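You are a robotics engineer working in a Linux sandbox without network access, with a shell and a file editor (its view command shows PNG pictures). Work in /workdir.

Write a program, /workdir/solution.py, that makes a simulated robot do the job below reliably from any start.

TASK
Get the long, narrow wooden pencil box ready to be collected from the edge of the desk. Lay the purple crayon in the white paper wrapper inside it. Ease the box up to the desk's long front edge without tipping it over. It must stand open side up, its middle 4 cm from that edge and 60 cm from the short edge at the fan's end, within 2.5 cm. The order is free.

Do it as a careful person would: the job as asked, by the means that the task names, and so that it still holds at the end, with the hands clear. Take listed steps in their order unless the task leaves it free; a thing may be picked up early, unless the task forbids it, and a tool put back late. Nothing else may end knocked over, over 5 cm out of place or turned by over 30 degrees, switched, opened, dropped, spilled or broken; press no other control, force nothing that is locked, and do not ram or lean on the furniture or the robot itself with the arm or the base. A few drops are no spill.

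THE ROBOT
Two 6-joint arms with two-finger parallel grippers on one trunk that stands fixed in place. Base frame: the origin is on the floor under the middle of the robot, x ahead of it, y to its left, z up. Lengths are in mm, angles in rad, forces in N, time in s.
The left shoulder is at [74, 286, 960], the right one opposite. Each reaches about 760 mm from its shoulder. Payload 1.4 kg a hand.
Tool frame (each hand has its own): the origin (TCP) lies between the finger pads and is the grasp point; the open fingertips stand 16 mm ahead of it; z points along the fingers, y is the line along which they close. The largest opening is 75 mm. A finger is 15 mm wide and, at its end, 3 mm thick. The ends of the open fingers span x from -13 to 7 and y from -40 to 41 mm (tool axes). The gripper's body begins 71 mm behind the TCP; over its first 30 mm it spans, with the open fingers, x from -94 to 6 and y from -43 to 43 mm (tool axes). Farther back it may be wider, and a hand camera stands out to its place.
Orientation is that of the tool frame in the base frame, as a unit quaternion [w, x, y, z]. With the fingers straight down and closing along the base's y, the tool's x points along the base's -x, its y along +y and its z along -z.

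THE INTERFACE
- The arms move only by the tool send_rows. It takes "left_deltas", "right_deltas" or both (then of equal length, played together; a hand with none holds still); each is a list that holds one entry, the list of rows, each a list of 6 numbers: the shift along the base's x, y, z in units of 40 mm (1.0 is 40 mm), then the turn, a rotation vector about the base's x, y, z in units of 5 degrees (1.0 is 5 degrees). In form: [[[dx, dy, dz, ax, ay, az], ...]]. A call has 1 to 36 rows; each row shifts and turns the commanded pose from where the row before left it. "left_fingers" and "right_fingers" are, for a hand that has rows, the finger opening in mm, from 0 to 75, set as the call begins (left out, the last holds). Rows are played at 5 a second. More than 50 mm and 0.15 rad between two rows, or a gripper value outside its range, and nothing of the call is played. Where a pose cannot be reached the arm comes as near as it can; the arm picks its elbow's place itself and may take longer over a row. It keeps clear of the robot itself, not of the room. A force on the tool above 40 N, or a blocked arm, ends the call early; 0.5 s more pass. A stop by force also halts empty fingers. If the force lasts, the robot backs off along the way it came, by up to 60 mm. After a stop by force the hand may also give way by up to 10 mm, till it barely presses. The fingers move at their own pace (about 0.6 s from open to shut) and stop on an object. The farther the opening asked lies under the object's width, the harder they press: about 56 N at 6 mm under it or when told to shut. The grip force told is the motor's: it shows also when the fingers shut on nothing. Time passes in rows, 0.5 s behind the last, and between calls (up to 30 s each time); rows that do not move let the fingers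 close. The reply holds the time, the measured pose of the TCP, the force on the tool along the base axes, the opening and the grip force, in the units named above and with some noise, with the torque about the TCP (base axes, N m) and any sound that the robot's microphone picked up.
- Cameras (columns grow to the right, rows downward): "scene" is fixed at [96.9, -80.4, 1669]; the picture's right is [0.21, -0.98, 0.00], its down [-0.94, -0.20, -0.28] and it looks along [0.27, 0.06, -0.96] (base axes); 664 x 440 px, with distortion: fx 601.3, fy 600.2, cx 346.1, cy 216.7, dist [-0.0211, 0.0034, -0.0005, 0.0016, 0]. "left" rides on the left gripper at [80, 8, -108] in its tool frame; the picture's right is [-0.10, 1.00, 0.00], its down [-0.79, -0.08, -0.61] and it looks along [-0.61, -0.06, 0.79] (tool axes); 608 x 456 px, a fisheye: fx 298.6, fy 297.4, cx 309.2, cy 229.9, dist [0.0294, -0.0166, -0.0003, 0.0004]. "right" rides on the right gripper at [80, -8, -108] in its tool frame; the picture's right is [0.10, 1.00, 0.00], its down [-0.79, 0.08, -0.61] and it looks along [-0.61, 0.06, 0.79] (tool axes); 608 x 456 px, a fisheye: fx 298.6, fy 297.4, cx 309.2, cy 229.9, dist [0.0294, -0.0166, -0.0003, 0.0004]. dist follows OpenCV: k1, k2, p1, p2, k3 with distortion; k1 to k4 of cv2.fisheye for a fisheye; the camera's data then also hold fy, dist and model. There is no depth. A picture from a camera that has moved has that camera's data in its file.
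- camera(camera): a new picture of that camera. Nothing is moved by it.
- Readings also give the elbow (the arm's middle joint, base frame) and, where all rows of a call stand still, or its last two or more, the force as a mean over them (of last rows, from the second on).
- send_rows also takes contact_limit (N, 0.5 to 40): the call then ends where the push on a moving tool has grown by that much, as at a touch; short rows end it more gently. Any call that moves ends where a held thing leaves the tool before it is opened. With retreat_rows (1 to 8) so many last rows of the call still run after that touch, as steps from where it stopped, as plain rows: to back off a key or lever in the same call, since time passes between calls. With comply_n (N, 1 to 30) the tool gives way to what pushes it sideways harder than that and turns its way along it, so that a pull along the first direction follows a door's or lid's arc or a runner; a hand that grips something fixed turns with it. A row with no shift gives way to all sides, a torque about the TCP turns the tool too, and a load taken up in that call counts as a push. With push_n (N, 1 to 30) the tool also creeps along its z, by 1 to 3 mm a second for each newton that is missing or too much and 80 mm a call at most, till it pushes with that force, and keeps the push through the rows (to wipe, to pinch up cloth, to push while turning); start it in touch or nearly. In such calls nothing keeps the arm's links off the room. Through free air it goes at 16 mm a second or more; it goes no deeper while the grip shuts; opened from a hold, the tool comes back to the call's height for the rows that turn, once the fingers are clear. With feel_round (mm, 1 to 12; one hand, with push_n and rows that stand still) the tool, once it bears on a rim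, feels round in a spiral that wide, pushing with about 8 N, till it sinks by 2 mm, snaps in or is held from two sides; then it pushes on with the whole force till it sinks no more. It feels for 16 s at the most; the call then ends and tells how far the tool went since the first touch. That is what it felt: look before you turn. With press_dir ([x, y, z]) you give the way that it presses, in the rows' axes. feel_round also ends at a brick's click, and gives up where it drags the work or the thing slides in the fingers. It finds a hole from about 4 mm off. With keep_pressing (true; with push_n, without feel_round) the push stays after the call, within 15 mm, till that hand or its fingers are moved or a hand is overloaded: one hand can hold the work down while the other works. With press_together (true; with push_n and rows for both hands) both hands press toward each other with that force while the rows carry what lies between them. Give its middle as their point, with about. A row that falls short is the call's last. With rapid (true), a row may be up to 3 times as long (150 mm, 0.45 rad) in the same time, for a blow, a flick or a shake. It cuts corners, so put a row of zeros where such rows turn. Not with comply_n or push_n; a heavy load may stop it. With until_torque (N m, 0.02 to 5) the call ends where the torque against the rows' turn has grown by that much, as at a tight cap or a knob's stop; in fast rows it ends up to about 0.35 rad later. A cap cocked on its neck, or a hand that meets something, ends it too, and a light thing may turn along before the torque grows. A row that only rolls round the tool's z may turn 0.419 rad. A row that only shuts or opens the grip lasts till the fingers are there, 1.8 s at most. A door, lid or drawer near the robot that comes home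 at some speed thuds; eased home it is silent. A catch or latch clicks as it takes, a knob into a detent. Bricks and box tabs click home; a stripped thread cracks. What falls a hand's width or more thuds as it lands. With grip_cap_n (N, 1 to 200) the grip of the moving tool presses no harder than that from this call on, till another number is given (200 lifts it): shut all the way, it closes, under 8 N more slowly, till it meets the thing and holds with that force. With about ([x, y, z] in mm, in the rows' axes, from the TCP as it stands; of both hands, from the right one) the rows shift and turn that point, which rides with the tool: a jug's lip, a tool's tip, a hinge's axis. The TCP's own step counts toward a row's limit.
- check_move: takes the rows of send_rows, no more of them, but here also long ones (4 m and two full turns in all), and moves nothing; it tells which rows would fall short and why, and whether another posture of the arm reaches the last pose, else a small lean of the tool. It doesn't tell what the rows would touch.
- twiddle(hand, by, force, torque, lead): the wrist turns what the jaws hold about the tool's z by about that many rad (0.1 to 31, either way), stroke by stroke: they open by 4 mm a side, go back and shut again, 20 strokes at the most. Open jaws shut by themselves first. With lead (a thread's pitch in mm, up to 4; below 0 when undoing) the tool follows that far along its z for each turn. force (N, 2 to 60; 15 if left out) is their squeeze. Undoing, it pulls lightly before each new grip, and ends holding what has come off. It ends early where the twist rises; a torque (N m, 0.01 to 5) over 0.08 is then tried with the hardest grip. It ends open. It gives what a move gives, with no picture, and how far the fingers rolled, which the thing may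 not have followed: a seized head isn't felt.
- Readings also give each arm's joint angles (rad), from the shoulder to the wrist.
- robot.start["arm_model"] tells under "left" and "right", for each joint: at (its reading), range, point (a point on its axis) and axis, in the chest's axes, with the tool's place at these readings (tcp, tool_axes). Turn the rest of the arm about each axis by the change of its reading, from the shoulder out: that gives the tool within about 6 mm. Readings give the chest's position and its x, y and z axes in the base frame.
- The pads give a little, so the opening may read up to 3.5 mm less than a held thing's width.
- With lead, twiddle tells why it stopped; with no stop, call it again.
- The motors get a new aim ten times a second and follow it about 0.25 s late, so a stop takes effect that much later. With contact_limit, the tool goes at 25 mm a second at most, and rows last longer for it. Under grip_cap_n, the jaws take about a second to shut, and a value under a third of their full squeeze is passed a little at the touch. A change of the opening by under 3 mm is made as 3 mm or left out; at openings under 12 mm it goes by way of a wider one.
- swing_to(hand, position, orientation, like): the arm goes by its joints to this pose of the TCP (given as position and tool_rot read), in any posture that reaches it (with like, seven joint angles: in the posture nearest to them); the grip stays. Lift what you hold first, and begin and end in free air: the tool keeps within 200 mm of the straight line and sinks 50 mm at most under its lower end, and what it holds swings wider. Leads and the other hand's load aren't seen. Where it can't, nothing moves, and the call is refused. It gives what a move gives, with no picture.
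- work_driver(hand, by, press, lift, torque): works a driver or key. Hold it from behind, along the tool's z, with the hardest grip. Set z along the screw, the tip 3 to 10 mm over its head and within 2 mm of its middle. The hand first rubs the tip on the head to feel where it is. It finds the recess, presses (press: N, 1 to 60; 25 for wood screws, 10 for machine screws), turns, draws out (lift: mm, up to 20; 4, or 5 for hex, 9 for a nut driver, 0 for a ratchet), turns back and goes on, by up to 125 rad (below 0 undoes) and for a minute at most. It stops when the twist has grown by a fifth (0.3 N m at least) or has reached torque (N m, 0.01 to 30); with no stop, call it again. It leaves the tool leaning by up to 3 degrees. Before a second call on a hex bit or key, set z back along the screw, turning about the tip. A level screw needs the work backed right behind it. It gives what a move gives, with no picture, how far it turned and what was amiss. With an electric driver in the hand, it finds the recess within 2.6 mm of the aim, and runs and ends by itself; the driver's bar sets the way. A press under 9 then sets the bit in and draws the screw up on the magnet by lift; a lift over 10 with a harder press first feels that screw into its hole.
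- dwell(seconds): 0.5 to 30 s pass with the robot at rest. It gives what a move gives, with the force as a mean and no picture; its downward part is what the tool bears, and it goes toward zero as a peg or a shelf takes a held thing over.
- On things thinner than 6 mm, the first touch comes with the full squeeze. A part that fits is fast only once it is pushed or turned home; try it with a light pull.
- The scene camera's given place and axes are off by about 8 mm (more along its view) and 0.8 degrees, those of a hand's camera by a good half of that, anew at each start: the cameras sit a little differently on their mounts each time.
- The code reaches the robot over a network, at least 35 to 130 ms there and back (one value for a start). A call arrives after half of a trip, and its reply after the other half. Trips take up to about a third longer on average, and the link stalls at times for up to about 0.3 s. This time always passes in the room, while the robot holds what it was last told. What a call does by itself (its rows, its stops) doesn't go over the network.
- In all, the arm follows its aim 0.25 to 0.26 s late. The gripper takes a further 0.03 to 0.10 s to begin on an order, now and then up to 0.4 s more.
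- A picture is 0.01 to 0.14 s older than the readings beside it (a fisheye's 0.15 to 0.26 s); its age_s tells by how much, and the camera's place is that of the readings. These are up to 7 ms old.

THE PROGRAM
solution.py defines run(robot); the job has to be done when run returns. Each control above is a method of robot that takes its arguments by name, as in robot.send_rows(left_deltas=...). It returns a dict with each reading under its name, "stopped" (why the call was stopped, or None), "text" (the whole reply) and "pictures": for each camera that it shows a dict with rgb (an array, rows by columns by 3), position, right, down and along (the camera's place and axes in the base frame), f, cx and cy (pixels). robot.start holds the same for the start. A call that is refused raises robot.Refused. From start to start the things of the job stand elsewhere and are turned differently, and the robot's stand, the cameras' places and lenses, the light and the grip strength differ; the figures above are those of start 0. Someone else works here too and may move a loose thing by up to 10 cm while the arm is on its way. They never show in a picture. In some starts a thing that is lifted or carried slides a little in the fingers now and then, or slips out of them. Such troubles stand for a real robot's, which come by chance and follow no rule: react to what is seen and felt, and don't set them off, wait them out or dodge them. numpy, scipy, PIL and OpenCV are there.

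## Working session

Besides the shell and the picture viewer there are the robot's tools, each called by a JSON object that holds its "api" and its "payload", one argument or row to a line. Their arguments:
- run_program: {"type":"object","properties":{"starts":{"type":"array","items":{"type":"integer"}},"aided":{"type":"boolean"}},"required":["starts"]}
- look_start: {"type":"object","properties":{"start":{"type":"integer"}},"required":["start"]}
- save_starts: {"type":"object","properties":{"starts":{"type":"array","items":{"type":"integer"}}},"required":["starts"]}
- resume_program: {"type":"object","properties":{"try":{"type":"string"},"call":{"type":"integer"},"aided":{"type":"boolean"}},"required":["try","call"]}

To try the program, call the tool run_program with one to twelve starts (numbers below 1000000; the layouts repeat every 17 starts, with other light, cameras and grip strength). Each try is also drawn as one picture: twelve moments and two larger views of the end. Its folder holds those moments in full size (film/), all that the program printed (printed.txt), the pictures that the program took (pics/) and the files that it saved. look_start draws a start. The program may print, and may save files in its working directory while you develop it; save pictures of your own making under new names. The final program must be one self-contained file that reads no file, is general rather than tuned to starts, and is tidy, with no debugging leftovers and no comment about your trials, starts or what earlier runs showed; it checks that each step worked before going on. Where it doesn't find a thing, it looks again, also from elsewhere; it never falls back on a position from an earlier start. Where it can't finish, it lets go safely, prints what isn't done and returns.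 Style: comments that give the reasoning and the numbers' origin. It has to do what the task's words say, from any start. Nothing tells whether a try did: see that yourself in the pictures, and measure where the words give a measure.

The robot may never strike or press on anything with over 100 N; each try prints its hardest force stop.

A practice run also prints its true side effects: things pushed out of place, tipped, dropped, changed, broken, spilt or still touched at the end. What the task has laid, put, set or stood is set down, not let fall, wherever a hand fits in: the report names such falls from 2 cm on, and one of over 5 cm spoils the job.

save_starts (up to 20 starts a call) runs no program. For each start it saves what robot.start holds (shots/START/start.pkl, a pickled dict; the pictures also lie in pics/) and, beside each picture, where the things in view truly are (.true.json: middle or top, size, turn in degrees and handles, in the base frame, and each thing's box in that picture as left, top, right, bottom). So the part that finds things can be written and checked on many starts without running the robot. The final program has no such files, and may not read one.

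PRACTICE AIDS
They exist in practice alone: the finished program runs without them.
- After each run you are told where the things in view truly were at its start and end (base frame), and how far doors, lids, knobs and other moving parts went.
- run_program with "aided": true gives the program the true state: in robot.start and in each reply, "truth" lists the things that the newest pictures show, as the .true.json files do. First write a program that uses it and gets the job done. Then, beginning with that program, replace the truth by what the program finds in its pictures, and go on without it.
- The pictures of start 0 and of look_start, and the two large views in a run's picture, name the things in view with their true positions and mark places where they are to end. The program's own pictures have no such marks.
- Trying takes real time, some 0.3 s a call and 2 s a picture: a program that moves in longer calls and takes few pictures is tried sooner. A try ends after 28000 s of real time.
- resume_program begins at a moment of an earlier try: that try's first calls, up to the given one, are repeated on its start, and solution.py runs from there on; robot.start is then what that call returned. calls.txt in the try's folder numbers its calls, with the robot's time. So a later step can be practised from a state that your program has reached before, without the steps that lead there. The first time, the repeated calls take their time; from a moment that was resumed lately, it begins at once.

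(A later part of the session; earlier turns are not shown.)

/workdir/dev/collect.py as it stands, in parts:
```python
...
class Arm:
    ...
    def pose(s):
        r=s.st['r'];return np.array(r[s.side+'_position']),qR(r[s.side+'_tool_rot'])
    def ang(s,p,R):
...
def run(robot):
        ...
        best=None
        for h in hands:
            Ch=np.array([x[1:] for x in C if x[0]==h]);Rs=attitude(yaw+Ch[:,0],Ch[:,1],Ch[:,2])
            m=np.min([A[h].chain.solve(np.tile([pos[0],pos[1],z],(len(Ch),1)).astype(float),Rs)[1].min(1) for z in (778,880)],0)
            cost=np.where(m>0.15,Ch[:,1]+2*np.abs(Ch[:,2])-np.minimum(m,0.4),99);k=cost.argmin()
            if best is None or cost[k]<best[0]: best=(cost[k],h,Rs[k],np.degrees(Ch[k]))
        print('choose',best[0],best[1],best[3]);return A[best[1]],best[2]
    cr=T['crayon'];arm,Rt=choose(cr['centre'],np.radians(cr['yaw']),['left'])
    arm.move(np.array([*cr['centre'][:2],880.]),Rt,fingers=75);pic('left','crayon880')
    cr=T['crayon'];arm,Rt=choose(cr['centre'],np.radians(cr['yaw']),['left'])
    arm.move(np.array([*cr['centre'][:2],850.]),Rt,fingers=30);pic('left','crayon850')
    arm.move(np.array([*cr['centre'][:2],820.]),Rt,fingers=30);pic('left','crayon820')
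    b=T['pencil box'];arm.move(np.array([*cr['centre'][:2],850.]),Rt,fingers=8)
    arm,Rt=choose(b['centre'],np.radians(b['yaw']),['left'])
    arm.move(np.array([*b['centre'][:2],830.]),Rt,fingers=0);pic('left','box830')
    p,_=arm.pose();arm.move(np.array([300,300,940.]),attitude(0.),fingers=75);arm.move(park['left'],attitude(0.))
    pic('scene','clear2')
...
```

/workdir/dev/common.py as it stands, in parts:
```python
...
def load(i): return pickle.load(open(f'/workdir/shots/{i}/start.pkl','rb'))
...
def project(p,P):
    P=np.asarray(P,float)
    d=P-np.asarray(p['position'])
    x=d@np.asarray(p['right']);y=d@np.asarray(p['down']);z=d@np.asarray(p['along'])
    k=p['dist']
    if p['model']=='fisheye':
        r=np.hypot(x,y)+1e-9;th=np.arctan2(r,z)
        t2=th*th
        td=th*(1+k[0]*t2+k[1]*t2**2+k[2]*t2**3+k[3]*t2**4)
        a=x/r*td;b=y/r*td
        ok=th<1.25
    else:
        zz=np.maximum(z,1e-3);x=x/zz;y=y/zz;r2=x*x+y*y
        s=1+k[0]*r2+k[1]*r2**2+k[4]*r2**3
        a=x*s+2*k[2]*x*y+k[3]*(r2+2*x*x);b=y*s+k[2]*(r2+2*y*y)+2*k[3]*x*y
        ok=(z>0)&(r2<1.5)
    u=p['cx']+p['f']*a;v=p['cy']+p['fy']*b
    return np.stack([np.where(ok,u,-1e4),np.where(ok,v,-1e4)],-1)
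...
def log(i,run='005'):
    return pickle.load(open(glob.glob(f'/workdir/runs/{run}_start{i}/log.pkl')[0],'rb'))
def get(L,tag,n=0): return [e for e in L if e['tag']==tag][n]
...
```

View /workdir/dev/m1.png

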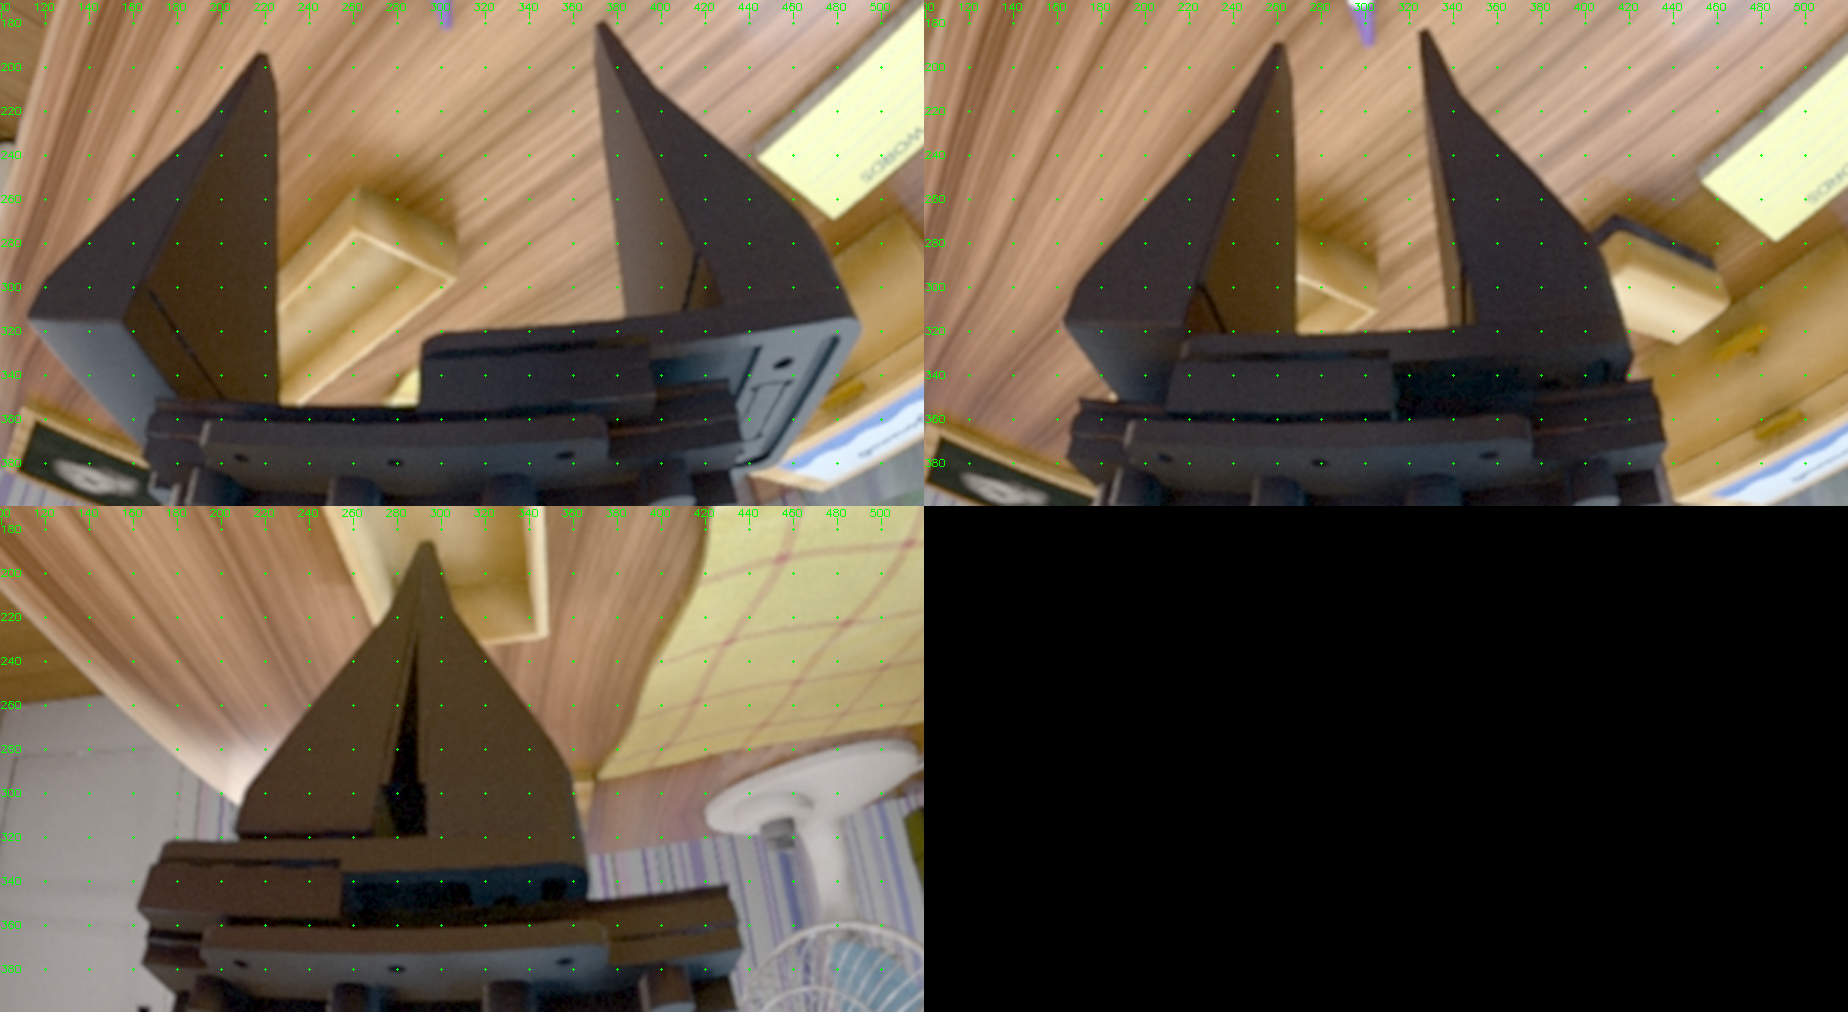

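```bash
cd /workdir/dev; cat > fing.py <<'E'
from common import *
from scipy.optimize import least_squares
from scipy.spatial.transform import Rotation
from scipy.ndimage import map_coordinates
def qR(q): return Rotation.from_quat([q[1],q[2],q[3],q[0]]).as_matrix()
def toolcam(e):
    p=e['pic'];h=e['cam'];r=e['read'];R=qR(r[h+'_tool_rot']);t=np.array(r[h+'_position'])
    return dict(p,position=R.T@(p['position']-t),right=R.T@p['right'],down=R.T@p['down'],along=R.T@p['along'])
def nominal(e):
    s=1 if e['cam']=='left' else -1
    return NOM[e['cam']]
E=[]
for i in range(12):
    for e in log(i):
        if e['cam']!='scene': e['i']=i;e['open']=e['read'][e['cam']+'_opening'];E.append(e)
NOM={}
for h in('left','right'):
    C=[toolcam(e) for e in E if e['cam']==h]
    NOM[h]=dict(C[0],**{k:np.median([c[k] for c in C],0) for k in('position','right','down','along')})
    print(h,[np.round(NOM[h][k],4) for k in('position','right','down','along')],np.std([c['position'] for c in C],0))
def pts(M,o,s): return M*[1,s,1]+[0,s*o/2,0]
lab={'inner':[(75,-1,226,353),(30,-1,268,322),(75,1,384,312)],'far':[(75,-1,225,210),(30,-1,266,205),(75,1,371,198)],
'tip':[(75,-1,218.5,193),(30,-1,260.5,188.5),(0,-1,292,185.5),(75,1,372.5,179),(30,1,327,183),(0,1,295,185.5)],
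'knee':[(75,-1,200,221),(30,-1,243,219),(0,-1,279,216),(75,1,396,207),(30,1,343,212),(0,1,306,214)],
'sh':[(75,-1,121,298),(30,-1,171,296),(0,-1,213,297),(75,1,466,267),(30,1,402,275),(0,1,359,283)],
'base':[(75,-1,112,313),(30,-1,163,315),(0,-1,207,318)]}
def f(x):
    c=dict(NOM['left'],position=NOM['left']['position']+x[:3]);M=x[3:].reshape(-1,3);r=[x[:3]/3,[(M[2,2]-16)*3,M[0,1]*3,M[1,1]*3]]
    for m,k in zip(M,lab):
        for o,s,u,v in lab[k]: r.append((project(c,pts(m,o,s))-[u,v])*([1,.02] if k=='inner' else 1))
    return np.concatenate(r)
s=least_squares(f,np.r_[0,0,0,-60,0,-30,-8,0,16,3,1,16,0,7,-5,-8,24,-50,-10,24,-60.]);print(s.cost,np.round(s.x.reshape(-1,3),1))
M=s.x[3:].reshape(-1,3)
M=np.vstack([M[:2],M[2]-[0,1,0],M[2]+[0,1,0],M[3:]])
keys=sorted({(e['i'],e['cam']) for e in E});D={k:np.zeros(6) for k in keys}
ts=[np.linspace(.05,.5,6),np.linspace(.2,.9,4),np.array([.5]),np.linspace(.1,.9,6),np.linspace(.08,.92,8),np.array([.3,.7])]
def samples(M):
    return np.vstack([M[k]+(1-t if k==0 else t)[:,None]*(M[k+1]-M[k]) for k,t in enumerate(ts)]),np.vstack([np.tile((M[k+1]-M[k])/np.linalg.norm(M[k+1]-M[k]),(len(t),1)) for k,t in enumerate(ts)])
def cam(e,d):
    c=NOM[e['cam']];R=Rotation.from_rotvec(np.radians(d[3:])).as_matrix()
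    return dict(c,position=c['position']+d[:3],right=R@c['right'],down=R@c['down'],along=R@c['along'])
for e in E: e['L']=cv2.GaussianBlur(np.log(e['pic']['rgb'][...,0].astype(np.float32)+20),(0,0),0.8);e['I']=cv2.GaussianBlur(e['pic']['rgb'][...,0].astype(np.float32),(0,0),0.7)
def normals(e,d,M,s):
    P,T=samples(M);c=cam(e,d);a=project(c,pts(P,e['open'],s));b=project(c,pts(P+T,e['open'],s))-a;b/=np.linalg.norm(b,axis=1)[:,None]
    return a,s*np.stack([-b[:,1],b[:,0]],1)*-1
for k in keys:
    best=None
    for e in [e for e in E if (e['i'],e['cam'])==k and e['open']>70 and e['tag'] in('crayon880','box880')]:
        for dx in np.arange(-9,9.1,1.5):
          for dy in np.arange(-9,9.1,1.5):
            for dz in np.arange(-9,9.1,3):
                d=np.r_[dx,dy,dz,0,0,0];sc=0
                for s in(1,-1):
                    a,n=normals(e,d,M,s);g=lambda q:map_coordinates(e['L'],q.T[::-1],order=1)
                    sc+=np.minimum(g(a+2.5*n)-g(a-2.5*n),.6).mean()
                if best is None or sc>best[0]: best=(sc,d)
    D[k]=best[1]
M0=M.copy()
for it in range(4):
    obs=[]
    for e in E:
        if e['tag'] in('survey',) or e['open']<20: continue
        for s in(1,-1):
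            a,n=normals(e,D[e['i'],e['cam']],M,s);w=np.arange(-4,4.01,.25)
            pr=map_coordinates(e['I'],(a[:,None]+w[:,None]*n[:,None]).transpose(2,0,1)[::-1],order=1)
            g=pr[:,4:]-pr[:,:-4];j=g.argmax(1);ok=(g.max(1)>8)&(j>0)&(j<g.shape[1]-1)
            obs.append((e,s,a+w[2:-2][j][:,None]*n,n,ok))
    def f(x):
        Mx=x[:21].reshape(-1,3);d=x[21:].reshape(-1,6);P,_=samples(Mx)
        r=[(Mx-M0).ravel()/3,(d/[3,3,3,.3,.3,.3]).ravel(),(Mx[1:4,2]-16)*2]
        for e,s,q,n,ok in obs: r.append((((project(cam(e,d[keys.index((e['i'],e['cam']))]),pts(P,e['open'],s))-q)*n).sum(1))[ok])
        return np.concatenate(r)
    s=least_squares(f,np.r_[M.ravel(),np.concatenate([D[k] for k in keys])],loss='soft_l1',max_nfev=6)
    M=s.x[:21].reshape(-1,3);D=dict(zip(keys,s.x[21:].reshape(-1,6)));print(it,np.median(np.abs(s.fun)),len(s.fun))
print(np.round(M,1));A=np.array(list(D.values()));print(np.round(A.mean(0),2),np.round(A.std(0),2),np.round(np.abs(A).max(0),1))
pickle.dump((M,D),open('fing.pkl','wb'))
E
time python3 fing.py
```

```text
left [array([  79.2195,    7.8905, -108.1307]), array([-9.720e-02,  9.953e-01, -4.000e-04]), array([-0.7871, -0.0773, -0.6118]), array([-0.6089, -0.0592,  0.791 ])] [0.20805115 0.19642069 0.16202356]
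right [array([  78.8074,   -7.6392, -107.8991]), array([ 9.770e-02,  9.952e-01, -5.000e-04]), array([-0.787 ,  0.0771, -0.6121]), array([-0.6092,  0.06  ,  0.7907])] [0.18022179 0.19263788 0.16774335]
106.87385543298663 [[ -0.    6.8  -3. ]
 [-37.9   0.2 -34. ]
 [ -0.8   0.1  15.7]
 [  9.3   1.1  16. ]
 [  5.9   6.8  -4.1]
 [ 11.1  22.5 -51.4]
 [ 11.1  22.7 -61.2]]
0 0.3349278954070851 3852
1 0.23735875452913624 4117
2 0.22361829311754183 4031
3 0.24400575259836593 4114
[[-45.    0.9 -30.4]
 [ -5.4   0.1  16.1]
 [  6.2   0.3  16.2]
 [  6.7   2.7  15.9]
 [  6.4   7.6 -11. ]
 [  6.4  24.3 -51. ]
 [  9.   23.1 -62.7]]
[ 1.29 -0.07 -0.57 -0.04  0.02 -0.  ] [3.48 3.31 4.78 0.28 0.23 0.26] [6.3 7.4 9.8 0.5 0.6 0.7]
real	0m34.444s
user	0m37.976s
sys	0m0.505s
```

```bash
cd /workdir/dev; cat > vis.py <<'E'
import copy
import cv2
import numpy as np
from scipy.ndimage import map_coordinates
from scipy.optimize import minimize
from scipy.spatial.transform import Rotation
DESK_Z=760.
BOX_LENGTH,BOX_WIDTH,BOX_HEIGHT,BOX_WALL=200.,60.,30.,4.
CRAYON_LENGTH,CRAYON_WIDTH=92.,8.
FINGER=np.array([[-45,0.9,-30.4],[-5.4,0.1,16],[6.3,0.2,16],[6.6,2.7,16],[6.4,7.6,-11],[6.4,24.3,-51],[9,23.1,-62.7]])
def rot(v): return Rotation.from_rotvec(v).as_matrix()
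def unit(a): return np.array([np.cos(a),np.sin(a)])
def blur(image,sigma): return cv2.GaussianBlur(image,(0,0),sigma)

class View:
    def __init__(self,picture):
        self.lens=picture
        self.rgb=picture['rgb'].astype(np.float32)
        self.position=np.array(picture['position'],float)
        self.axes=Rotation.from_matrix(np.array([picture[k] for k in('right','down','along')]).T).as_matrix()
        self.free=np.ones(self.rgb.shape[:2],np.float32)
    def moved(self,shift,turn=(0,0,0)):
        other=copy.copy(self);other.position=self.position+shift;other.axes=rot(turn)@self.axes
        return other
    def project(self,points):
        x,y,z=np.moveaxis((points-self.position)@self.axes,-1,0)
        k=self.lens['dist']
        if self.lens['model']=='fisheye':
            r=np.hypot(x,y)+1e-9;t=np.arctan2(r,z);t2=t*t
            s=t*(1+t2*(k[0]+t2*(k[1]+t2*(k[2]+t2*k[3]))))/r
            a,b,seen=x*s,y*s,t<1.04
        else:
            x,y=x/np.maximum(z,1),y/np.maximum(z,1);r2=x*x+y*y
            s=1+r2*(k[0]+r2*(k[1]+r2*k[4]))
            a=x*s+2*k[2]*x*y+k[3]*(r2+2*x*x);b=y*s+2*k[3]*x*y+k[2]*(r2+2*y*y);seen=r2<1.5
        pixels=np.stack([self.lens['cx']+self.lens['f']*a,self.lens['cy']+self.lens['fy']*b],-1)
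        return np.where(seen[...,None],pixels,-1000.)
    def flatten(self,grid,z):
        pixels=self.project(grid.points(z)).astype(np.float32)
        sigma=0.4*grid.step*self.lens['f']/(self.position[2]-z)/1.3
        rgb=cv2.remap(blur(self.rgb,max(sigma,0.3)),pixels,None,cv2.INTER_LINEAR)
        free=cv2.remap(self.free,pixels,None,cv2.INTER_LINEAR)>0.99
        return np.log(rgb+10),free
class Grid:
    def __init__(self,centre,heading,half_length,half_width,step):
        self.centre=np.array(centre[:2],float);self.heading=heading;self.step=step
        self.along=step*np.arange(-round(half_length/step),round(half_length/step)+1)
        self.across=step*np.arange(-round(half_width/step),round(half_width/step)+1)
    def place(self,row,col):
        a=self.along[0]+self.step*np.asarray(col)[...,None];b=self.across[0]+self.step*np.asarray(row)[...,None]
        return self.centre+a*unit(self.heading)+b*unit(self.heading+np.pi/2)
    def points(self,z):
        xy=self.place(*np.indices((len(self.across),len(self.along))))
        return np.dstack([xy,np.full(xy.shape[:2],z)])

def detail(image,free,fine,coarse):
    w=free.astype(np.float32)[...,None]
    mean=lambda s:blur(image*w,s)/(blur(w,s)[...,None]+1e-4)
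    d=(mean(fine)-mean(coarse))*w
    return d/np.sqrt(blur((d*d).mean(2),2*coarse)+0.01**2)[...,None]
def carried(view,points,change):
    """where desk points drawn by view fall if its pose changes (n,6) -> (n,m,2)"""
    rays=(points-view.position)@rot(change[:,3:]).transpose(0,2,1)
    eye=view.position+change[:,None,:3]
    return eye[...,:2]+rays[...,:2]*(DESK_Z-eye[...,2:])/np.minimum(rays[...,2:],-1)
def align(view,chart,spread,step,reach,rng,dbg=False):
    height=view.position[2]-DESK_Z
    radius=min(np.sqrt(5*height*view.lens['f']),750)
    grid=Grid(view.position,0,radius+reach,radius+reach,step)
    seen,free=view.flatten(grid,DESK_Z);known,there=chart.flatten(grid,DESK_Z)
    seen=detail(seen,free,0.8,4);known=detail(known,there,0.8,4)
    h=12;m=int(reach/step)
    pts=[];tables=[]
    for r in range(h+m,free.shape[0]-h-m,h):
        for c in range(h+m,free.shape[1]-h-m,h):
            p=np.append(grid.place(r,c),DESK_Z);box=np.s_[r-h:r+h+1,c-h:c+h+1]
            if np.linalg.norm(p-view.position)<radius and free[box].mean()>0.8 and there[box].mean()>0.5:
                t=cv2.matchTemplate(known[r-h-m:r+h+m+1,c-h-m:c+h+m+1],seen[box],cv2.TM_CCORR)/(3*(2*h+1)**2)
                pts.append(p);tables.append(t)
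    if len(pts)<8: return view,0.
    pts=np.array(pts);tables=np.maximum(np.array(tables),0)**2
    index=np.arange(len(pts))
    def score(change):
        at=(carried(view,pts,change)-pts[:,:2])/step+m
        return map_coordinates(tables,[np.broadcast_to(index,at.shape[:2]),at[...,1],at[...,0]],order=1).mean(1)
    spread=np.repeat(spread,3)
    cloud=rng.normal(size=(4000,6))
    for it in range(14):
        value=score(cloud*spread)*np.exp(-0.01*(cloud**2).sum(1))
        best=cloud[np.argsort(-value)[:60]]
        cloud=np.vstack([best,best[rng.integers(60,size=900)]+0.6*(best[rng.integers(60,size=900)]-best[rng.integers(60,size=900)])+rng.normal(size=(900,6))*0.2*0.7**it])
    change=best[0]*spread
    if dbg: print('   ',len(pts),np.round(change[:3],1),np.round(np.degrees(change[3:]),2),round(value.max(),3))
    return view.moved(change[:3],change[3:]),value.max()
def register(view,chart,dbg=False):
    rng=np.random.default_rng(0)
    for spread,step,reach in(((12,0.05),5,90),((5,0.02),3,30),((2,0.007),2,10)):
        view,q=align(view,chart,spread,step,reach,rng,dbg)
    return view,q

def finger_outline(opening,side):
    return FINGER*[1,side,1]+[0,side*opening/2,0]
def mask_fingers(view,tcp,R,opening):
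    blocked=np.zeros(view.free.shape,np.uint8)
    for side in(1,-1):
        o=np.vstack([finger_outline(opening,side),[[-40,side*(opening/2+24),-66],[-60,side*opening/2,-60]]])
        cv2.fillPoly(blocked,[view.project(tcp+o@R.T).round().astype(np.int32)],1)
    top=int(view.project(tcp+R@[9,0,-62])[1])
    blocked[top:,150:470]=1
    view.free=1-cv2.dilate(blocked,np.ones((9,9),np.uint8)).astype(np.float32)
def mount_error(view,tcp,R,opening):
    red=blur(np.log(view.rgb[...,0]+20),1.0)
    t=np.linspace(0.1,0.9,6)[:,None,None];pts=[];nrm=[]
    for side in(1,-1):
        o=tcp+finger_outline(opening,side)[:6]@R.T
        o[0]=(o[0]+o[1])/2
        p=(o[:-1]+t*np.diff(o,axis=0));a=view.project(p);b=view.project(p+0.01*np.diff(o,axis=0))-a
        b/=np.linalg.norm(b,axis=-1,keepdims=True)
        pts.append(p.reshape(-1,3));nrm.append((side*b[...,::-1]*[1,-1]).reshape(-1,2))
    pts=np.vstack(pts);nrm=np.vstack(nrm)
    def contrast(err,gap):
        a=view.project(pts-np.atleast_2d(err)[:,None]@R.T)
        g=lambda q:map_coordinates(red,[q[...,1],q[...,0]],order=1)
        return np.tanh((g(a+gap*nrm)-g(a-gap*nrm))/0.5).mean(1)
    c=np.mgrid[-13:13.1:1.3,-13:13.1:1.3,-15:15.1:2.5].reshape(3,-1).T
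    e=c[contrast(c,2.5).argmax()]
    c=e+np.mgrid[-2.4:2.5:.3,-1.5:1.6:.3,-3:3.1:.3].reshape(3,-1).T
    v=contrast(c,1.2)
    return c[v.argmax()],v.max()

class Strips:
    def __init__(self,image,free,step):
        w=free.astype(np.float32);self.step=step
        self.data=np.dstack([image*w[...,None],w]).astype(np.float32)
    def __call__(self,along,across,length,width):
        odd=lambda size:2*int(size/self.step/2)+1
        m=cv2.blur(self.data,(odd(length),odd(width)),borderType=cv2.BORDER_CONSTANT)
        m=cv2.warpAffine(m,np.float32([[1,0,-along/self.step],[0,1,-across/self.step]]),m.shape[1::-1])
        return np.where(m[...,3:]>0.3,m[...,:3]/np.maximum(m[...,3:],0.3),np.nan)
YELLOW=np.array([-0.6,1,-0.4],np.float32)
def box_score(strips,scale=1.):
    a,b=scale*(BOX_LENGTH-BOX_WALL)/2,scale*(BOX_WIDTH-BOX_WALL)/2
    ridge=lambda s:np.nan_to_num(np.tanh((s[1]-(s[0]+s[2])/2)[...,1]/0.25),nan=0.1)
    rims=[ridge([strips(x,s*b+d,60,3) for d in(-4.5,0,4.5)]) for s in(1,-1) for x in(-64,0,64)]
    ends=[ridge([strips(s*a+d,0,3,44) for d in(-4.5,0,4.5)]) for s in(1,-1)]
    inside=np.fmin(strips(-48,0,90,44)@YELLOW,strips(48,0,90,44)@YELLOW)
    around=np.nan_to_num([np.tanh((inside-strips(*s)@YELLOW)/0.12) for s in((0,55,200,14),(0,-55,200,14),(125,0,14,50),(-125,0,14,50))])
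    return (np.mean(rims,0)+np.mean(ends,0)+around.mean(0))/3
def crayon_score(strips):
    def contrast(x,length,colour,full,width=5):
        mid=strips(x,0,length,width)@colour
        return np.tanh((mid-np.fmax(strips(x,8,length,4)@colour,strips(x,-8,length,4)@colour))/full)
    blue=np.float32([0,0,1]);purple=np.float32([0,-1,1])
    white=np.array([contrast(x,22,blue,0.5) for x in(-29,-6,17)])
    white=np.nan_to_num(white,nan=0.15)
    pure=strips(-6,0,64,5)@purple
    ends=[]
    for x,length in((35,9),(-44,3)):
        e=strips(x,0,length,4)@purple
        ends.append(np.nan_to_num(np.tanh((e-np.fmax(pure,np.fmax(strips(x,9,length,4)@purple,strips(x,-9,length,4)@purple)))/0.4),nan=0.1))
    return 0.3*white.min(0)+0.2*white.mean(0)+0.35*ends[0]+0.15*ends[1]
def search(view,z,score,size,centre,radius,headings,step):
    best=(-np.inf,None,None)
    for h in headings:
        grid=Grid(centre,h,radius+size[0],radius+size[1],step)
        s=score(Strips(*view.flatten(grid,z),step))
        s[np.hypot(grid.along,grid.across[:,None])>radius]=-1
        r,c=np.unravel_index(s.argmax(),s.shape)
        if s[r,c]>best[0]: best=(s[r,c],grid.place(r,c),h)
    return best
def find_box(view,centre,radius,heading=None):
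    z=DESK_Z+BOX_HEIGHT;size=(140,70)
    hs=np.radians(np.arange(0,180,3.)) if heading is None else heading+np.radians(np.arange(-6,7,3.))
    q,c,h=search(view,z,box_score,size,centre,radius,hs,2.5)
    return search(view,z,box_score,size,c,5,h+np.radians(np.arange(-2.5,2.6,.5)),0.7)
def find_crayon(view,centre,radius,z=DESK_Z+4):
    size=(55,16)
    q,c,h=search(view,z,crayon_score,size,centre,radius,np.radians(np.arange(0,360,6.)),2)
    return search(view,z,crayon_score,size,c,6,h+np.radians(np.arange(-5,5.1,1)),0.5)
E
cat > t_scene.py <<'E'
from common import *
from vis import *
import time
for i in range(12):
    e=get(log(i),'clear');v=View(e['pic']);T=e['truth']
    t=time.time();q,c,h=find_box(v,(380,30),330);t1=time.time()
    q2,c2,h2=find_crayon(v,(380,100),330);t2=time.time()
    b=T['pencil box'];k=T['crayon']
    print(i,'box',round(q,2),np.round(c-b['centre'][:2],1),round((np.degrees(h)-b['yaw']+90)%180-90,1),'crayon',round(q2,2),np.round(c2-k['centre'][:2],1),round((np.degrees(h2)-k['yaw']+180)%360-180,1),round(t1-t,1),round(t2-t1,1))
E
python3 t_scene.py
```

```text
0 box 0.84 [-21.3  -6.4] 0.0 crayon 0.84 [-21.3  -9. ] 0.0 7.6 4.6
1 box 0.83 [-1.6 -0.3] 0.0 crayon 0.92 [-1.1 -1. ] 0.0 7.0 3.9
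2 box 0.78 [ 2.4 12. ] -0.5 crayon 0.87 [ 3.6 11.5] 0.0 7.6 4.8
3 box 0.81 [-0.5  7.2] 0.5 crayon 0.89 [1.5 3.5] 0.0 8.0 3.9
4 box 0.89 [-4.9 -0.6] 0.0 crayon 0.78 [-8.1 -0.5] 1.0 5.6 3.1
5 box 0.81 [-4.8 -6.9] -1.5 crayon 0.72 [-2.6 -3.5] -2.0 5.5 3.3
6 box 0.89 [ 1.  -4.1] 0.5 crayon 0.82 [ 0.3 -6.8] 1.0 5.8 3.3
7 box 0.83 [ 3.4 -5.4] -0.5 crayon 0.98 [ 2. -4.] 0.0 5.5 4.2
8 box 0.88 [-6.9  6. ] -0.5 crayon 0.89 [-6.6  6.4] 0.0 6.8 4.3
9 box 0.85 [-9.7 -5.6] -0.5 crayon 0.92 [-9.5 -6.2] 0.0 7.6 5.1
10 box 0.88 [7.  0.8] 0.5 crayon 0.92 [9.1 2.2] 1.0 9.2 4.5
11 box 0.8 [ 7.9 18.6] 0.0 crayon 0.94 [ 8.6 16.4] 0.0 8.6 5.4
```

```bash
cd /workdir/dev; cat > t_hand.py <<'E'
from common import *
from vis import *
import time
def qR(q): return Rotation.from_quat([q[1],q[2],q[3],q[0]]).as_matrix()
M,D=pickle.load(open('fing.pkl','rb'))
def true_chart(L):
    e=get(L,'clear');v=View(e['pic']);T=e['truth']
    b=T['pencil box'];q,c,h=find_box(v,b['centre'],40,np.radians(b['yaw']))
    sc=np.arange(0.96,1.041,0.005)
    qs=[search(v,790,lambda s:box_score(s,k),(140,70),c,2,[h],0.35)[0] for k in sc]
    j=np.argmax(qs);k=sc[j]
    v=v.moved([0,0,(v.position[2]-790)*(1/k-1)])
    q,c,h=find_box(v,b['centre'],40,np.radians(b['yaw']))
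    return v,c-b['centre'][:2],k
for i in map(int,sys.argv[1:]):
    L=log(i);chart,off,k=true_chart(L);chart=chart.moved([-off[0],-off[1],0])
    print('==',i,'scale',round(k,3));err={}
    for e in L:
        if e['tag'] in('clear','clear2','park'): continue
        h=e['cam'];r=e['read'];tcp=np.array(r[h+'_position']);R=qR(r[h+'_tool_rot']);o=r[h+'_opening']
        v=View(e['pic']);t=time.time();m=''
        if e['tag'] in('crayon880','box880') or h not in err:
            err[h],qm=mount_error(v,tcp,R,o);m=f'mount {np.round(err[h]-D[i,h][:3],1)} {qm:.2f}'
        v=v.moved(R@err[h]);mask_fingers(v,tcp,R,o)
        w,q=register(v,chart);t=time.time()-t
        dR=w.axes@v.axes.T;tcp2=w.position+dR@(tcp-v.position)
        T=e['truth'];b=T['pencil box'];s=''
        if e['tag'][:3] in('box','sur'):
            qb,c,hd=find_box(w,b['centre'],20,np.radians(b['yaw']));s=f"box {qb:.2f} {np.round(c-b['centre'][:2],1)} {(np.degrees(hd)-b['yaw']+90)%180-90:.1f}"
        else:
            b=T['crayon'];qb,c,hd=find_crayon(w,b['centre'],30);s=f"cr {qb:.2f} {np.round(c-b['centre'][:2],1)} {(np.degrees(hd)-b['yaw']+180)%360-180:.1f}"
        print(e['tag'],f'q {q:.2f} dtcp',np.round(tcp2-tcp),'dR',np.round(np.degrees(Rotation.from_matrix(dR).as_rotvec()),1),s,m,f'{t:.1f}s')
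E
(python3 t_hand.py 0 2 > a.txt &  python3 t_hand.py 5 6 > b.txt; wait); cat a.txt b.txt
```

```text
== 0 scale 0.98
survey q 0.19 dtcp [ 7. -5. -8.] dR [-0.4 -1.2 -3.5] box 0.36 [  4.2 -13.9] 0.0 mount [-0.   1.   1.8] 0.65 2.1s
survey q 0.25 dtcp [ 2. -5.  4.] dR [-0.3 -1.1 -3. ] box 0.65 [ 1.3 -4.8] 0.0  2.4s
survey q 0.20 dtcp [ 6. -9.  5.] dR [-0.4  0.1 -2.6] box 0.67 [ 3.  -7.6] -0.5  2.1s
crayon880 q 0.33 dtcp [ 4. 18. -2.] dR [2.8 4.9 1.7] cr 0.86 [-3.3  2.1] 0.0 mount [ 0.3 -1.   0.5] 0.81 1.7s
crayon850 q 0.32 dtcp [ 3. 18. -1.] dR [3.  5.  1.9] cr 0.88 [-3.   1.1] -1.0  1.4s
crayon820 q 0.29 dtcp [ 4. 19. -2.] dR [2.8 4.5 1.6] cr 0.93 [-3.6 -0.1] -1.0  1.1s
box830 q 0.24 dtcp [ -7.  20. -11.] dR [3.3 6.2 0.2] box 0.61 [-0.5  4. ] 1.0  1.2s
box880 q 0.18 dtcp [2. 0. 4.] dR [ 0.5 -0.5 -2.9] box 0.64 [1.3 1.3] 0.5 mount [-0.2  0.4  2. ] 0.51 1.5s
box825 q 0.15 dtcp [-0.  4.  4.] dR [ 0.2  0.2 -2.8] box 0.64 [0.5 4. ] 0.0  1.0s
== 2 scale 0.995
survey q 0.20 dtcp [-3.  2. -2.] dR [-1.   4.4  3. ] box 0.43 [ 0.  -1.8] -0.5 mount [-0.7  0.3  2.8] 0.61 1.9s
survey q 0.29 dtcp [-2. -7. -4.] dR [-3.8  3.6  3.4] box 0.48 [-1.8 -7.5] -0.5  2.0s
survey q 0.19 dtcp [-8.  2.  3.] dR [-2.4  5.2  2.8] box 0.52 [0.7 3.2] -0.5  2.0s
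crayon880 q 0.26 dtcp [5. 4. 1.] dR [ 0.3  0.4 -1.4] cr 0.96 [ 2.9 -0.3] -1.0 mount [-0.1 -0.6  0.2] 0.85 1.5s
crayon850 q 0.22 dtcp [3. 5. 1.] dR [ 0.7 -0.4 -1.2] cr 0.95 [2.7 0.1] 0.0  1.1s
crayon820 q 0.18 dtcp [3. 6. 2.] dR [ 0.8  0.2 -1.1] cr 0.98 [2.  0.3] 0.0  0.9s
box830 q 0.21 dtcp [ 6.  5. -4.] dR [ 0.5  0.1 -2.1] box 0.67 [3.4 4.2] -1.0  1.0s
box880 q 0.17 dtcp [  2. -14.  -9.] dR [-4.5  1.5  3.7] box 0.80 [ 2.5 -5. ] 0.0 mount [ 0.  -0.4  0.8] 0.70 1.3s
box825 q 0.16 dtcp [  4. -11.  -6.] dR [-4.9  1.3  2.8] box 0.77 [ 1.8 -1.8] -0.5  0.9s
== 5 scale 1.005
survey q 0.21 dtcp [  5. -15.  -3.] dR [-0.8 -3.7 -3.4] box 0.28 [ 11.  -20.7] -0.5 mount [-0.1  0.5  0.8] 0.73 1.4s
survey q 0.20 dtcp [ 7. -7. -7.] dR [ 1.3 -4.1 -3. ] box 0.41 [ 10.3 -16.4] -1.0  1.7s
survey q 0.20 dtcp [ 5. -8. -4.] dR [-0.5 -3.5 -2.4] box 0.39 [ 10.4 -17.9] -2.0  1.4s
crayon880 q 0.13 dtcp [ 2. 15. -7.] dR [1.1 2.3 2.7] cr 0.98 [3.  5.3] -1.0 mount [-0.2 -0.6  2.3] 0.55 1.6s
crayon850 q 0.14 dtcp [ 5. 12. -9.] dR [1.9 2.4 2.7] cr 0.97 [5.3 3.8] 0.0  1.6s
crayon820 q 0.15 dtcp [ 4. 17. -6.] dR [1.4 2.7 2.4] cr 0.94 [4.7 5.3] -1.0  1.1s
box830 q 0.27 dtcp [ 0. 14. -1.] dR [1.3 3.6 1.2] box 0.53 [1.1 0.6] -2.0  1.2s
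box880 q 0.29 dtcp [0. 6. 1.] dR [ 1.9 -2.  -2.7] box 0.82 [ 1. -0.] -1.0 mount [-0.1  0.2 -0.1] 0.75 1.5s
box825 q 0.24 dtcp [-1.  6. -1.] dR [ 1.6 -1.9 -2.8] box 0.80 [ 0.3 -0.2] -1.5  1.0s
== 6 scale 0.99
survey q 0.14 dtcp [-4. 10. -7.] dR [-0.3 -0.3 -4. ] box 0.51 [ 1.  -8.1] 0.5 mount [-8.8 -3.2 15.9] 0.64 1.4s
survey q 0.19 dtcp [  2.   2. -17.] dR [ 0.7 -1.2 -3.2] box 0.49 [ 1.3 -8.3] 0.0  1.4s
survey q 0.12 dtcp [1. 9. 1.] dR [ 0.2  1.5 -2.4] box 0.54 [-4.8  1.3] 0.0  1.2s
crayon880 q 0.21 dtcp [ -8.   4. -16.] dR [ 2.6 -4.  -3.1] cr 0.86 [-0.8  1.2] -1.0 mount [ 0.2  0.4 -0.4] 0.69 1.2s
crayon850 q 0.16 dtcp [ -4.   9. -13.] dR [-0.3 -2.8 -3.5] cr 0.85 [-0.6  2.2] -1.0  0.9s
crayon820 q 0.09 dtcp [  8.   9. -22.] dR [-1.4  1.9 -2.4] cr 0.63 [ 12.4 -11.3] 0.0  0.8s
box830 q 0.27 dtcp [ 6.  2. -2.] dR [ 0.7 -1.6 -2.3] box 0.50 [-13.6  17.1] 0.0  1.0s
box880 q 0.10 dtcp [ 5. -8. -3.] dR [-3.5 -2.3 -2.3] box 0.66 [ 6.4 -4.9] 1.0 mount [-9.1 -3.6 14.3] 0.40 1.3s
box825 q 0.09 dtcp [  7. -11.  -7.] dR [-4.4 -3.9 -3.7] box 0.42 [ 18.3 -13.7] -2.0  0.8s
```

```bash
cd /workdir/dev; python3 - <<'E'
import re
s=open('vis.py').read()
a=s.index('def align(');b=s.index('def finger_outline')
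new='''def bare_wood(view,grid):
    image,free=view.flatten(grid,DESK_Z)
    hue=blur(image@YELLOW,4/grid.step)
    raised=(hue>view.wood+0.11)&free
    size=2*int(8/grid.step)+1
    return image,free&(cv2.dilate(raised.astype(np.uint8),np.ones((size,size),np.uint8))==0)
def align(view,chart,drift,spread,step,reach,width,dbg=False):
    radius=min(np.sqrt(5*(view.position[2]-DESK_Z)*view.lens['f']),750)
    grid=Grid(view.position,0,radius+reach,radius+reach,step)
    seen,free=bare_wood(view,grid);known,there=bare_wood(chart,grid)
    seen=detail(seen,free,0.8,4);known=detail(known,there,0.8,4)
    h=12;m=int(reach/step)
    pts=[];tables=[]
    for r in range(h+m,free.shape[0]-h-m,h):
        for c in range(h+m,free.shape[1]-h-m,h):
            p=np.append(grid.place(r,c),DESK_Z);box=np.s_[r-h:r+h+1,c-h:c+h+1]
            if np.linalg.norm(p-view.position)<radius and free[box].mean()>0.5 and there[box].mean()>0.3:
                t=cv2.matchTemplate(known[r-h-m:r+h+m+1,c-h-m:c+h+m+1],seen[box],cv2.TM_CCORR)/(3*(2*h+1)**2)
                pts.append(p);tables.append(cv2.resize(t,None,fx=3,fy=3,interpolation=cv2.INTER_CUBIC))
    if len(pts)<8: return np.zeros(6),0.
    pts=np.array(pts);tables=np.maximum(np.array(tables),0)**2
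    index=np.arange(len(pts))
    def score(change):
        at=((carried(view,pts,change)-pts[:,:2])/step+m)*3+1
        return map_coordinates(tables,[np.broadcast_to(index,at.shape[:2]),at[...,1],at[...,0]],order=1).sum(1)
    rng=np.random.default_rng(0)
    cloud=rng.normal(size=(4000,6))*spread*width
    for it in range(25):
        fit=score(cloud)
        order=np.argsort(PW*(((cloud+drift)/spread)**2).sum(1)-fit)
        best=cloud[order[:50]]
        pick=lambda:best[rng.integers(50,size=400)]
        cloud=np.vstack([best,pick()+0.6*(pick()-pick())+rng.normal(size=(400,6))*spread*width*0.2*0.8**it])
    if dbg: print('   ',len(pts),np.round(best[0,:3],1),np.round(np.degrees(best[0,3:]),2),round(fit[order[0]],1))
    return best[0],fit[order[0]]
PW=0.05
def register(view,chart,dbg=False,spread=(14,0.055)):
    drift=np.zeros(6);spread=np.repeat(spread,3)
    for step,reach,width in((5,90,1),(3,30,0.4),(2,12,0.15)):
        change,q=align(view,chart,drift,spread,step,reach,width,dbg)
        view=view.moved(change[:3],change[3:]);drift+=change
    return view,q
def wood_hue(view,near):
    image,free=view.flatten(Grid(near,0,200,200,5),DESK_Z)
    free&=image[...,0]>image[...,2]+0.15
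    return np.percentile((image@YELLOW)[free],25)

'''
open('vis.py','w').write(s[:a]+new+s[b:])
s=open('t_hand.py').read()
s=s.replace("w,q=register","v.wood=wood_hue(v,chart.box);w,q=register").replace("    return v,c-b","    v.box=c;v.wood=wood_hue(v,c)\n    return v,c-b").replace("for i in map(int,sys.argv[1:]):","for i in map(int,sys.argv[1:] if __name__=='__main__' else []):")
open('t_hand.py','w').write(s)
E
(python3 t_hand.py 0 2 > a.txt &  python3 t_hand.py 5 6 > b.txt; wait); cat a.txt b.txt
python3 - <<'E'
from t_hand import *
L=log(6);chart,off,k=true_chart(L);print(D[6,'right'])
g=Grid((400,0),0,300,350,1.5)
ims=[get(L,'clear')['pic']['rgb'],get(L,'box880')['pic']['rgb'],get(L,'crayon820')['pic']['rgb']]
im,fr=bare_wood(chart,g);ims.append((np.exp(im)-10)*(0.3+0.7*fr[...,None]))
ims.append(128+50*detail(im,fr,1.2,6))
grid(ims,3,'m1.png')
E
```

```text
== 0 scale 0.98
survey q 37.75 dtcp [-15.   9. -11.] dR [ 0.1 -2.6 -3.9] box 0.48 [ 0.5 -6.6] 0.5 mount [-0.   1.   1.8] 0.65 1.1s
survey q 62.01 dtcp [-24.  20. -36.] dR [ 2.7 -6.3 -4.3] box 0.54 [-18.2   7.6] 0.5  1.1s
survey q 37.80 dtcp [-10.   2.  -2.] dR [-0.2 -1.7 -3.5] box 0.59 [-2.8 -1.8] 0.5  0.9s
crayon880 q 114.19 dtcp [ 6. 17.  2.] dR [2.6 5.8 2. ] cr 0.86 [-1.1  0.2] 0.0 mount [ 0.3 -1.   0.5] 0.81 1.5s
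crayon850 q 100.28 dtcp [ 5. 19.  1.] dR [2.6 5.8 1.9] cr 0.88 [-2.   1.4] 0.0  1.1s
crayon820 q 83.25 dtcp [ 5. 19.  1.] dR [2.6 5.7 2. ] cr 0.93 [-3.2  0. ] -1.0  0.8s
box830 q 55.38 dtcp [ -8.  19. -10.] dR [3.7 6.  0.5] box 0.63 [-1.3  3.3] 0.5  0.4s
box880 q 58.44 dtcp [-4.  1.  4.] dR [ 0.4 -2.2 -3.1] box 0.64 [-1.  0.] 0.0 mount [-0.2  0.4  2. ] 0.51 0.9s
box825 q 44.98 dtcp [-6.  2.  4.] dR [ 0.3 -2.5 -2.8] box 0.65 [0. 0.] 0.0  0.7s
== 2 scale 0.995
survey q 87.75 dtcp [-5.  8.  1.] dR [-1.2  4.5  3. ] box 0.42 [0.7 5. ] -0.5 mount [-0.7  0.3  2.8] 0.61 1.5s
survey q 143.73 dtcp [-3. -6. -6.] dR [-3.9  2.9  3.5] box 0.48 [-1.8 -6.1] -1.0  1.7s
survey q 98.93 dtcp [-7.  8.  2.] dR [-2.6  5.   2.7] box 0.55 [0.7 6.4] -0.5  1.7s
crayon880 q 113.02 dtcp [3. 3. 3.] dR [ 0.7  0.  -1.3] cr 0.96 [ 3.1 -1.9] 0.0 mount [-0.1 -0.6  0.2] 0.85 1.3s
crayon850 q 83.16 dtcp [2. 5. 2.] dR [ 0.8 -0.5 -1.3] cr 0.95 [ 2.6 -1. ] 0.0  1.0s
crayon820 q 54.53 dtcp [2. 3. 2.] dR [ 0.6 -0.2 -1.4] cr 0.98 [ 1.9 -1.9] -1.0  0.8s
box830 q 80.93 dtcp [ 2.  0. -1.] dR [ 1.4 -0.6 -1.2] box 0.69 [-0.  -1.4] -0.5  0.9s
box880 q 79.10 dtcp [ -0. -11.  -6.] dR [-5.4  1.4  3.3] box 0.81 [ 0.7 -1.8] 0.0 mount [ 0.  -0.4  0.8] 0.70 1.4s
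box825 q 53.46 dtcp [  2. -11.  -5.] dR [-5.5  1.1  3.3] box 0.78 [ 0.7 -1.8] 0.0  0.8s
== 5 scale 1.005
survey q 46.26 dtcp [-14.  10. -27.] dR [ 1.  -6.  -3.7] box 0.39 [  3.  -14.6] -0.5 mount [-0.1  0.5  0.8] 0.73 1.0s
survey q 59.35 dtcp [ 4. -8. -9.] dR [ 1.6 -4.7 -3.3] box 0.47 [ 12.7 -18.9] -1.0  1.3s
survey q 45.51 dtcp [ -7.   5. -17.] dR [ 0.4 -4.9 -2.9] box 0.42 [  2.5 -10.3] -1.5  0.9s
crayon880 q 47.42 dtcp [9. 6. 1.] dR [1.9 3.3 2.1] cr 0.98 [ 9.8 -5.9] -1.0 mount [-0.2 -0.6  2.3] 0.55 1.4s
crayon850 q 54.95 dtcp [10.  3. -0.] dR [2.7 3.5 2.5] cr 0.98 [10.4 -6.7] -1.0  1.2s
crayon820 q 43.48 dtcp [ 5. 13. -1.] dR [2.5 3.4 2.4] cr 0.96 [ 6.4 -0.3] -2.0  1.0s
box830 q 61.51 dtcp [ 1. 12. -0.] dR [1.5 3.3 1.7] box 0.53 [ 2.3 -1.3] -1.0  0.5s
box880 q 93.13 dtcp [-1.  6.  2.] dR [ 1.8 -2.4 -2.7] box 0.83 [ 1. -0.] -1.0 mount [-0.1  0.2 -0.1] 0.75 0.7s
box825 q 53.37 dtcp [-3.  7.  1.] dR [ 1.9 -2.  -2.6] box 0.83 [-1.  2.] -0.5  0.5s
== 6 scale 0.99
survey q 34.40 dtcp [ -9.  17. -25.] dR [ 1.9 -1.6 -3.3] box 0.51 [-5.8 -0.3] 0.5 mount [-8.8 -3.2 15.9] 0.64 1.1s
survey q 54.40 dtcp [-15.  13. -29.] dR [ 2.5 -3.5 -3.3] box 0.51 [-9.6  2.6] 0.5  1.2s
survey q 27.94 dtcp [  2.   7. -14.] dR [ 1.6 -0.1 -2.4] box 0.53 [-0.5 -2.1] 0.5  1.1s
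crayon880 q 63.31 dtcp [ -9.   4. -16.] dR [ 2.9 -4.7 -3.3] cr 0.87 [-1.2  1.9] -1.0 mount [ 0.2  0.4 -0.4] 0.69 1.3s
crayon850 q 56.30 dtcp [ -7.   5. -14.] dR [ 2.7 -5.1 -3.6] cr 0.87 [-1.3  1.4] -2.0  1.0s
crayon820 q 40.61 dtcp [ 5. -5. -9.] dR [ 2.6 -4.  -3.7] cr 0.89 [ 12.5 -10.8] -1.0  0.9s
box830 q 67.23 dtcp [ 4.  1. -0.] dR [ 1.4 -1.5 -2. ] box 0.50 [ 8.4 -5.9] 0.5  0.7s
box880 q 60.03 dtcp [ 0. -8.  1.] dR [-0.6 -1.4 -2.8] box 0.73 [ 2.8 -1.8] 1.0 mount [-9.1 -3.6 14.3] 0.40 1.5s
box825 q 32.28 dtcp [ 0. -7.  2.] dR [-0.4 -0.9 -2.8] box 0.65 [ 2.2 -0.3] 0.5  0.9s
[ 4.77846359e+00  1.90884286e+00 -5.47967788e+00  4.59999393e-02
 -1.66632040e-01  1.28704265e-03]
```

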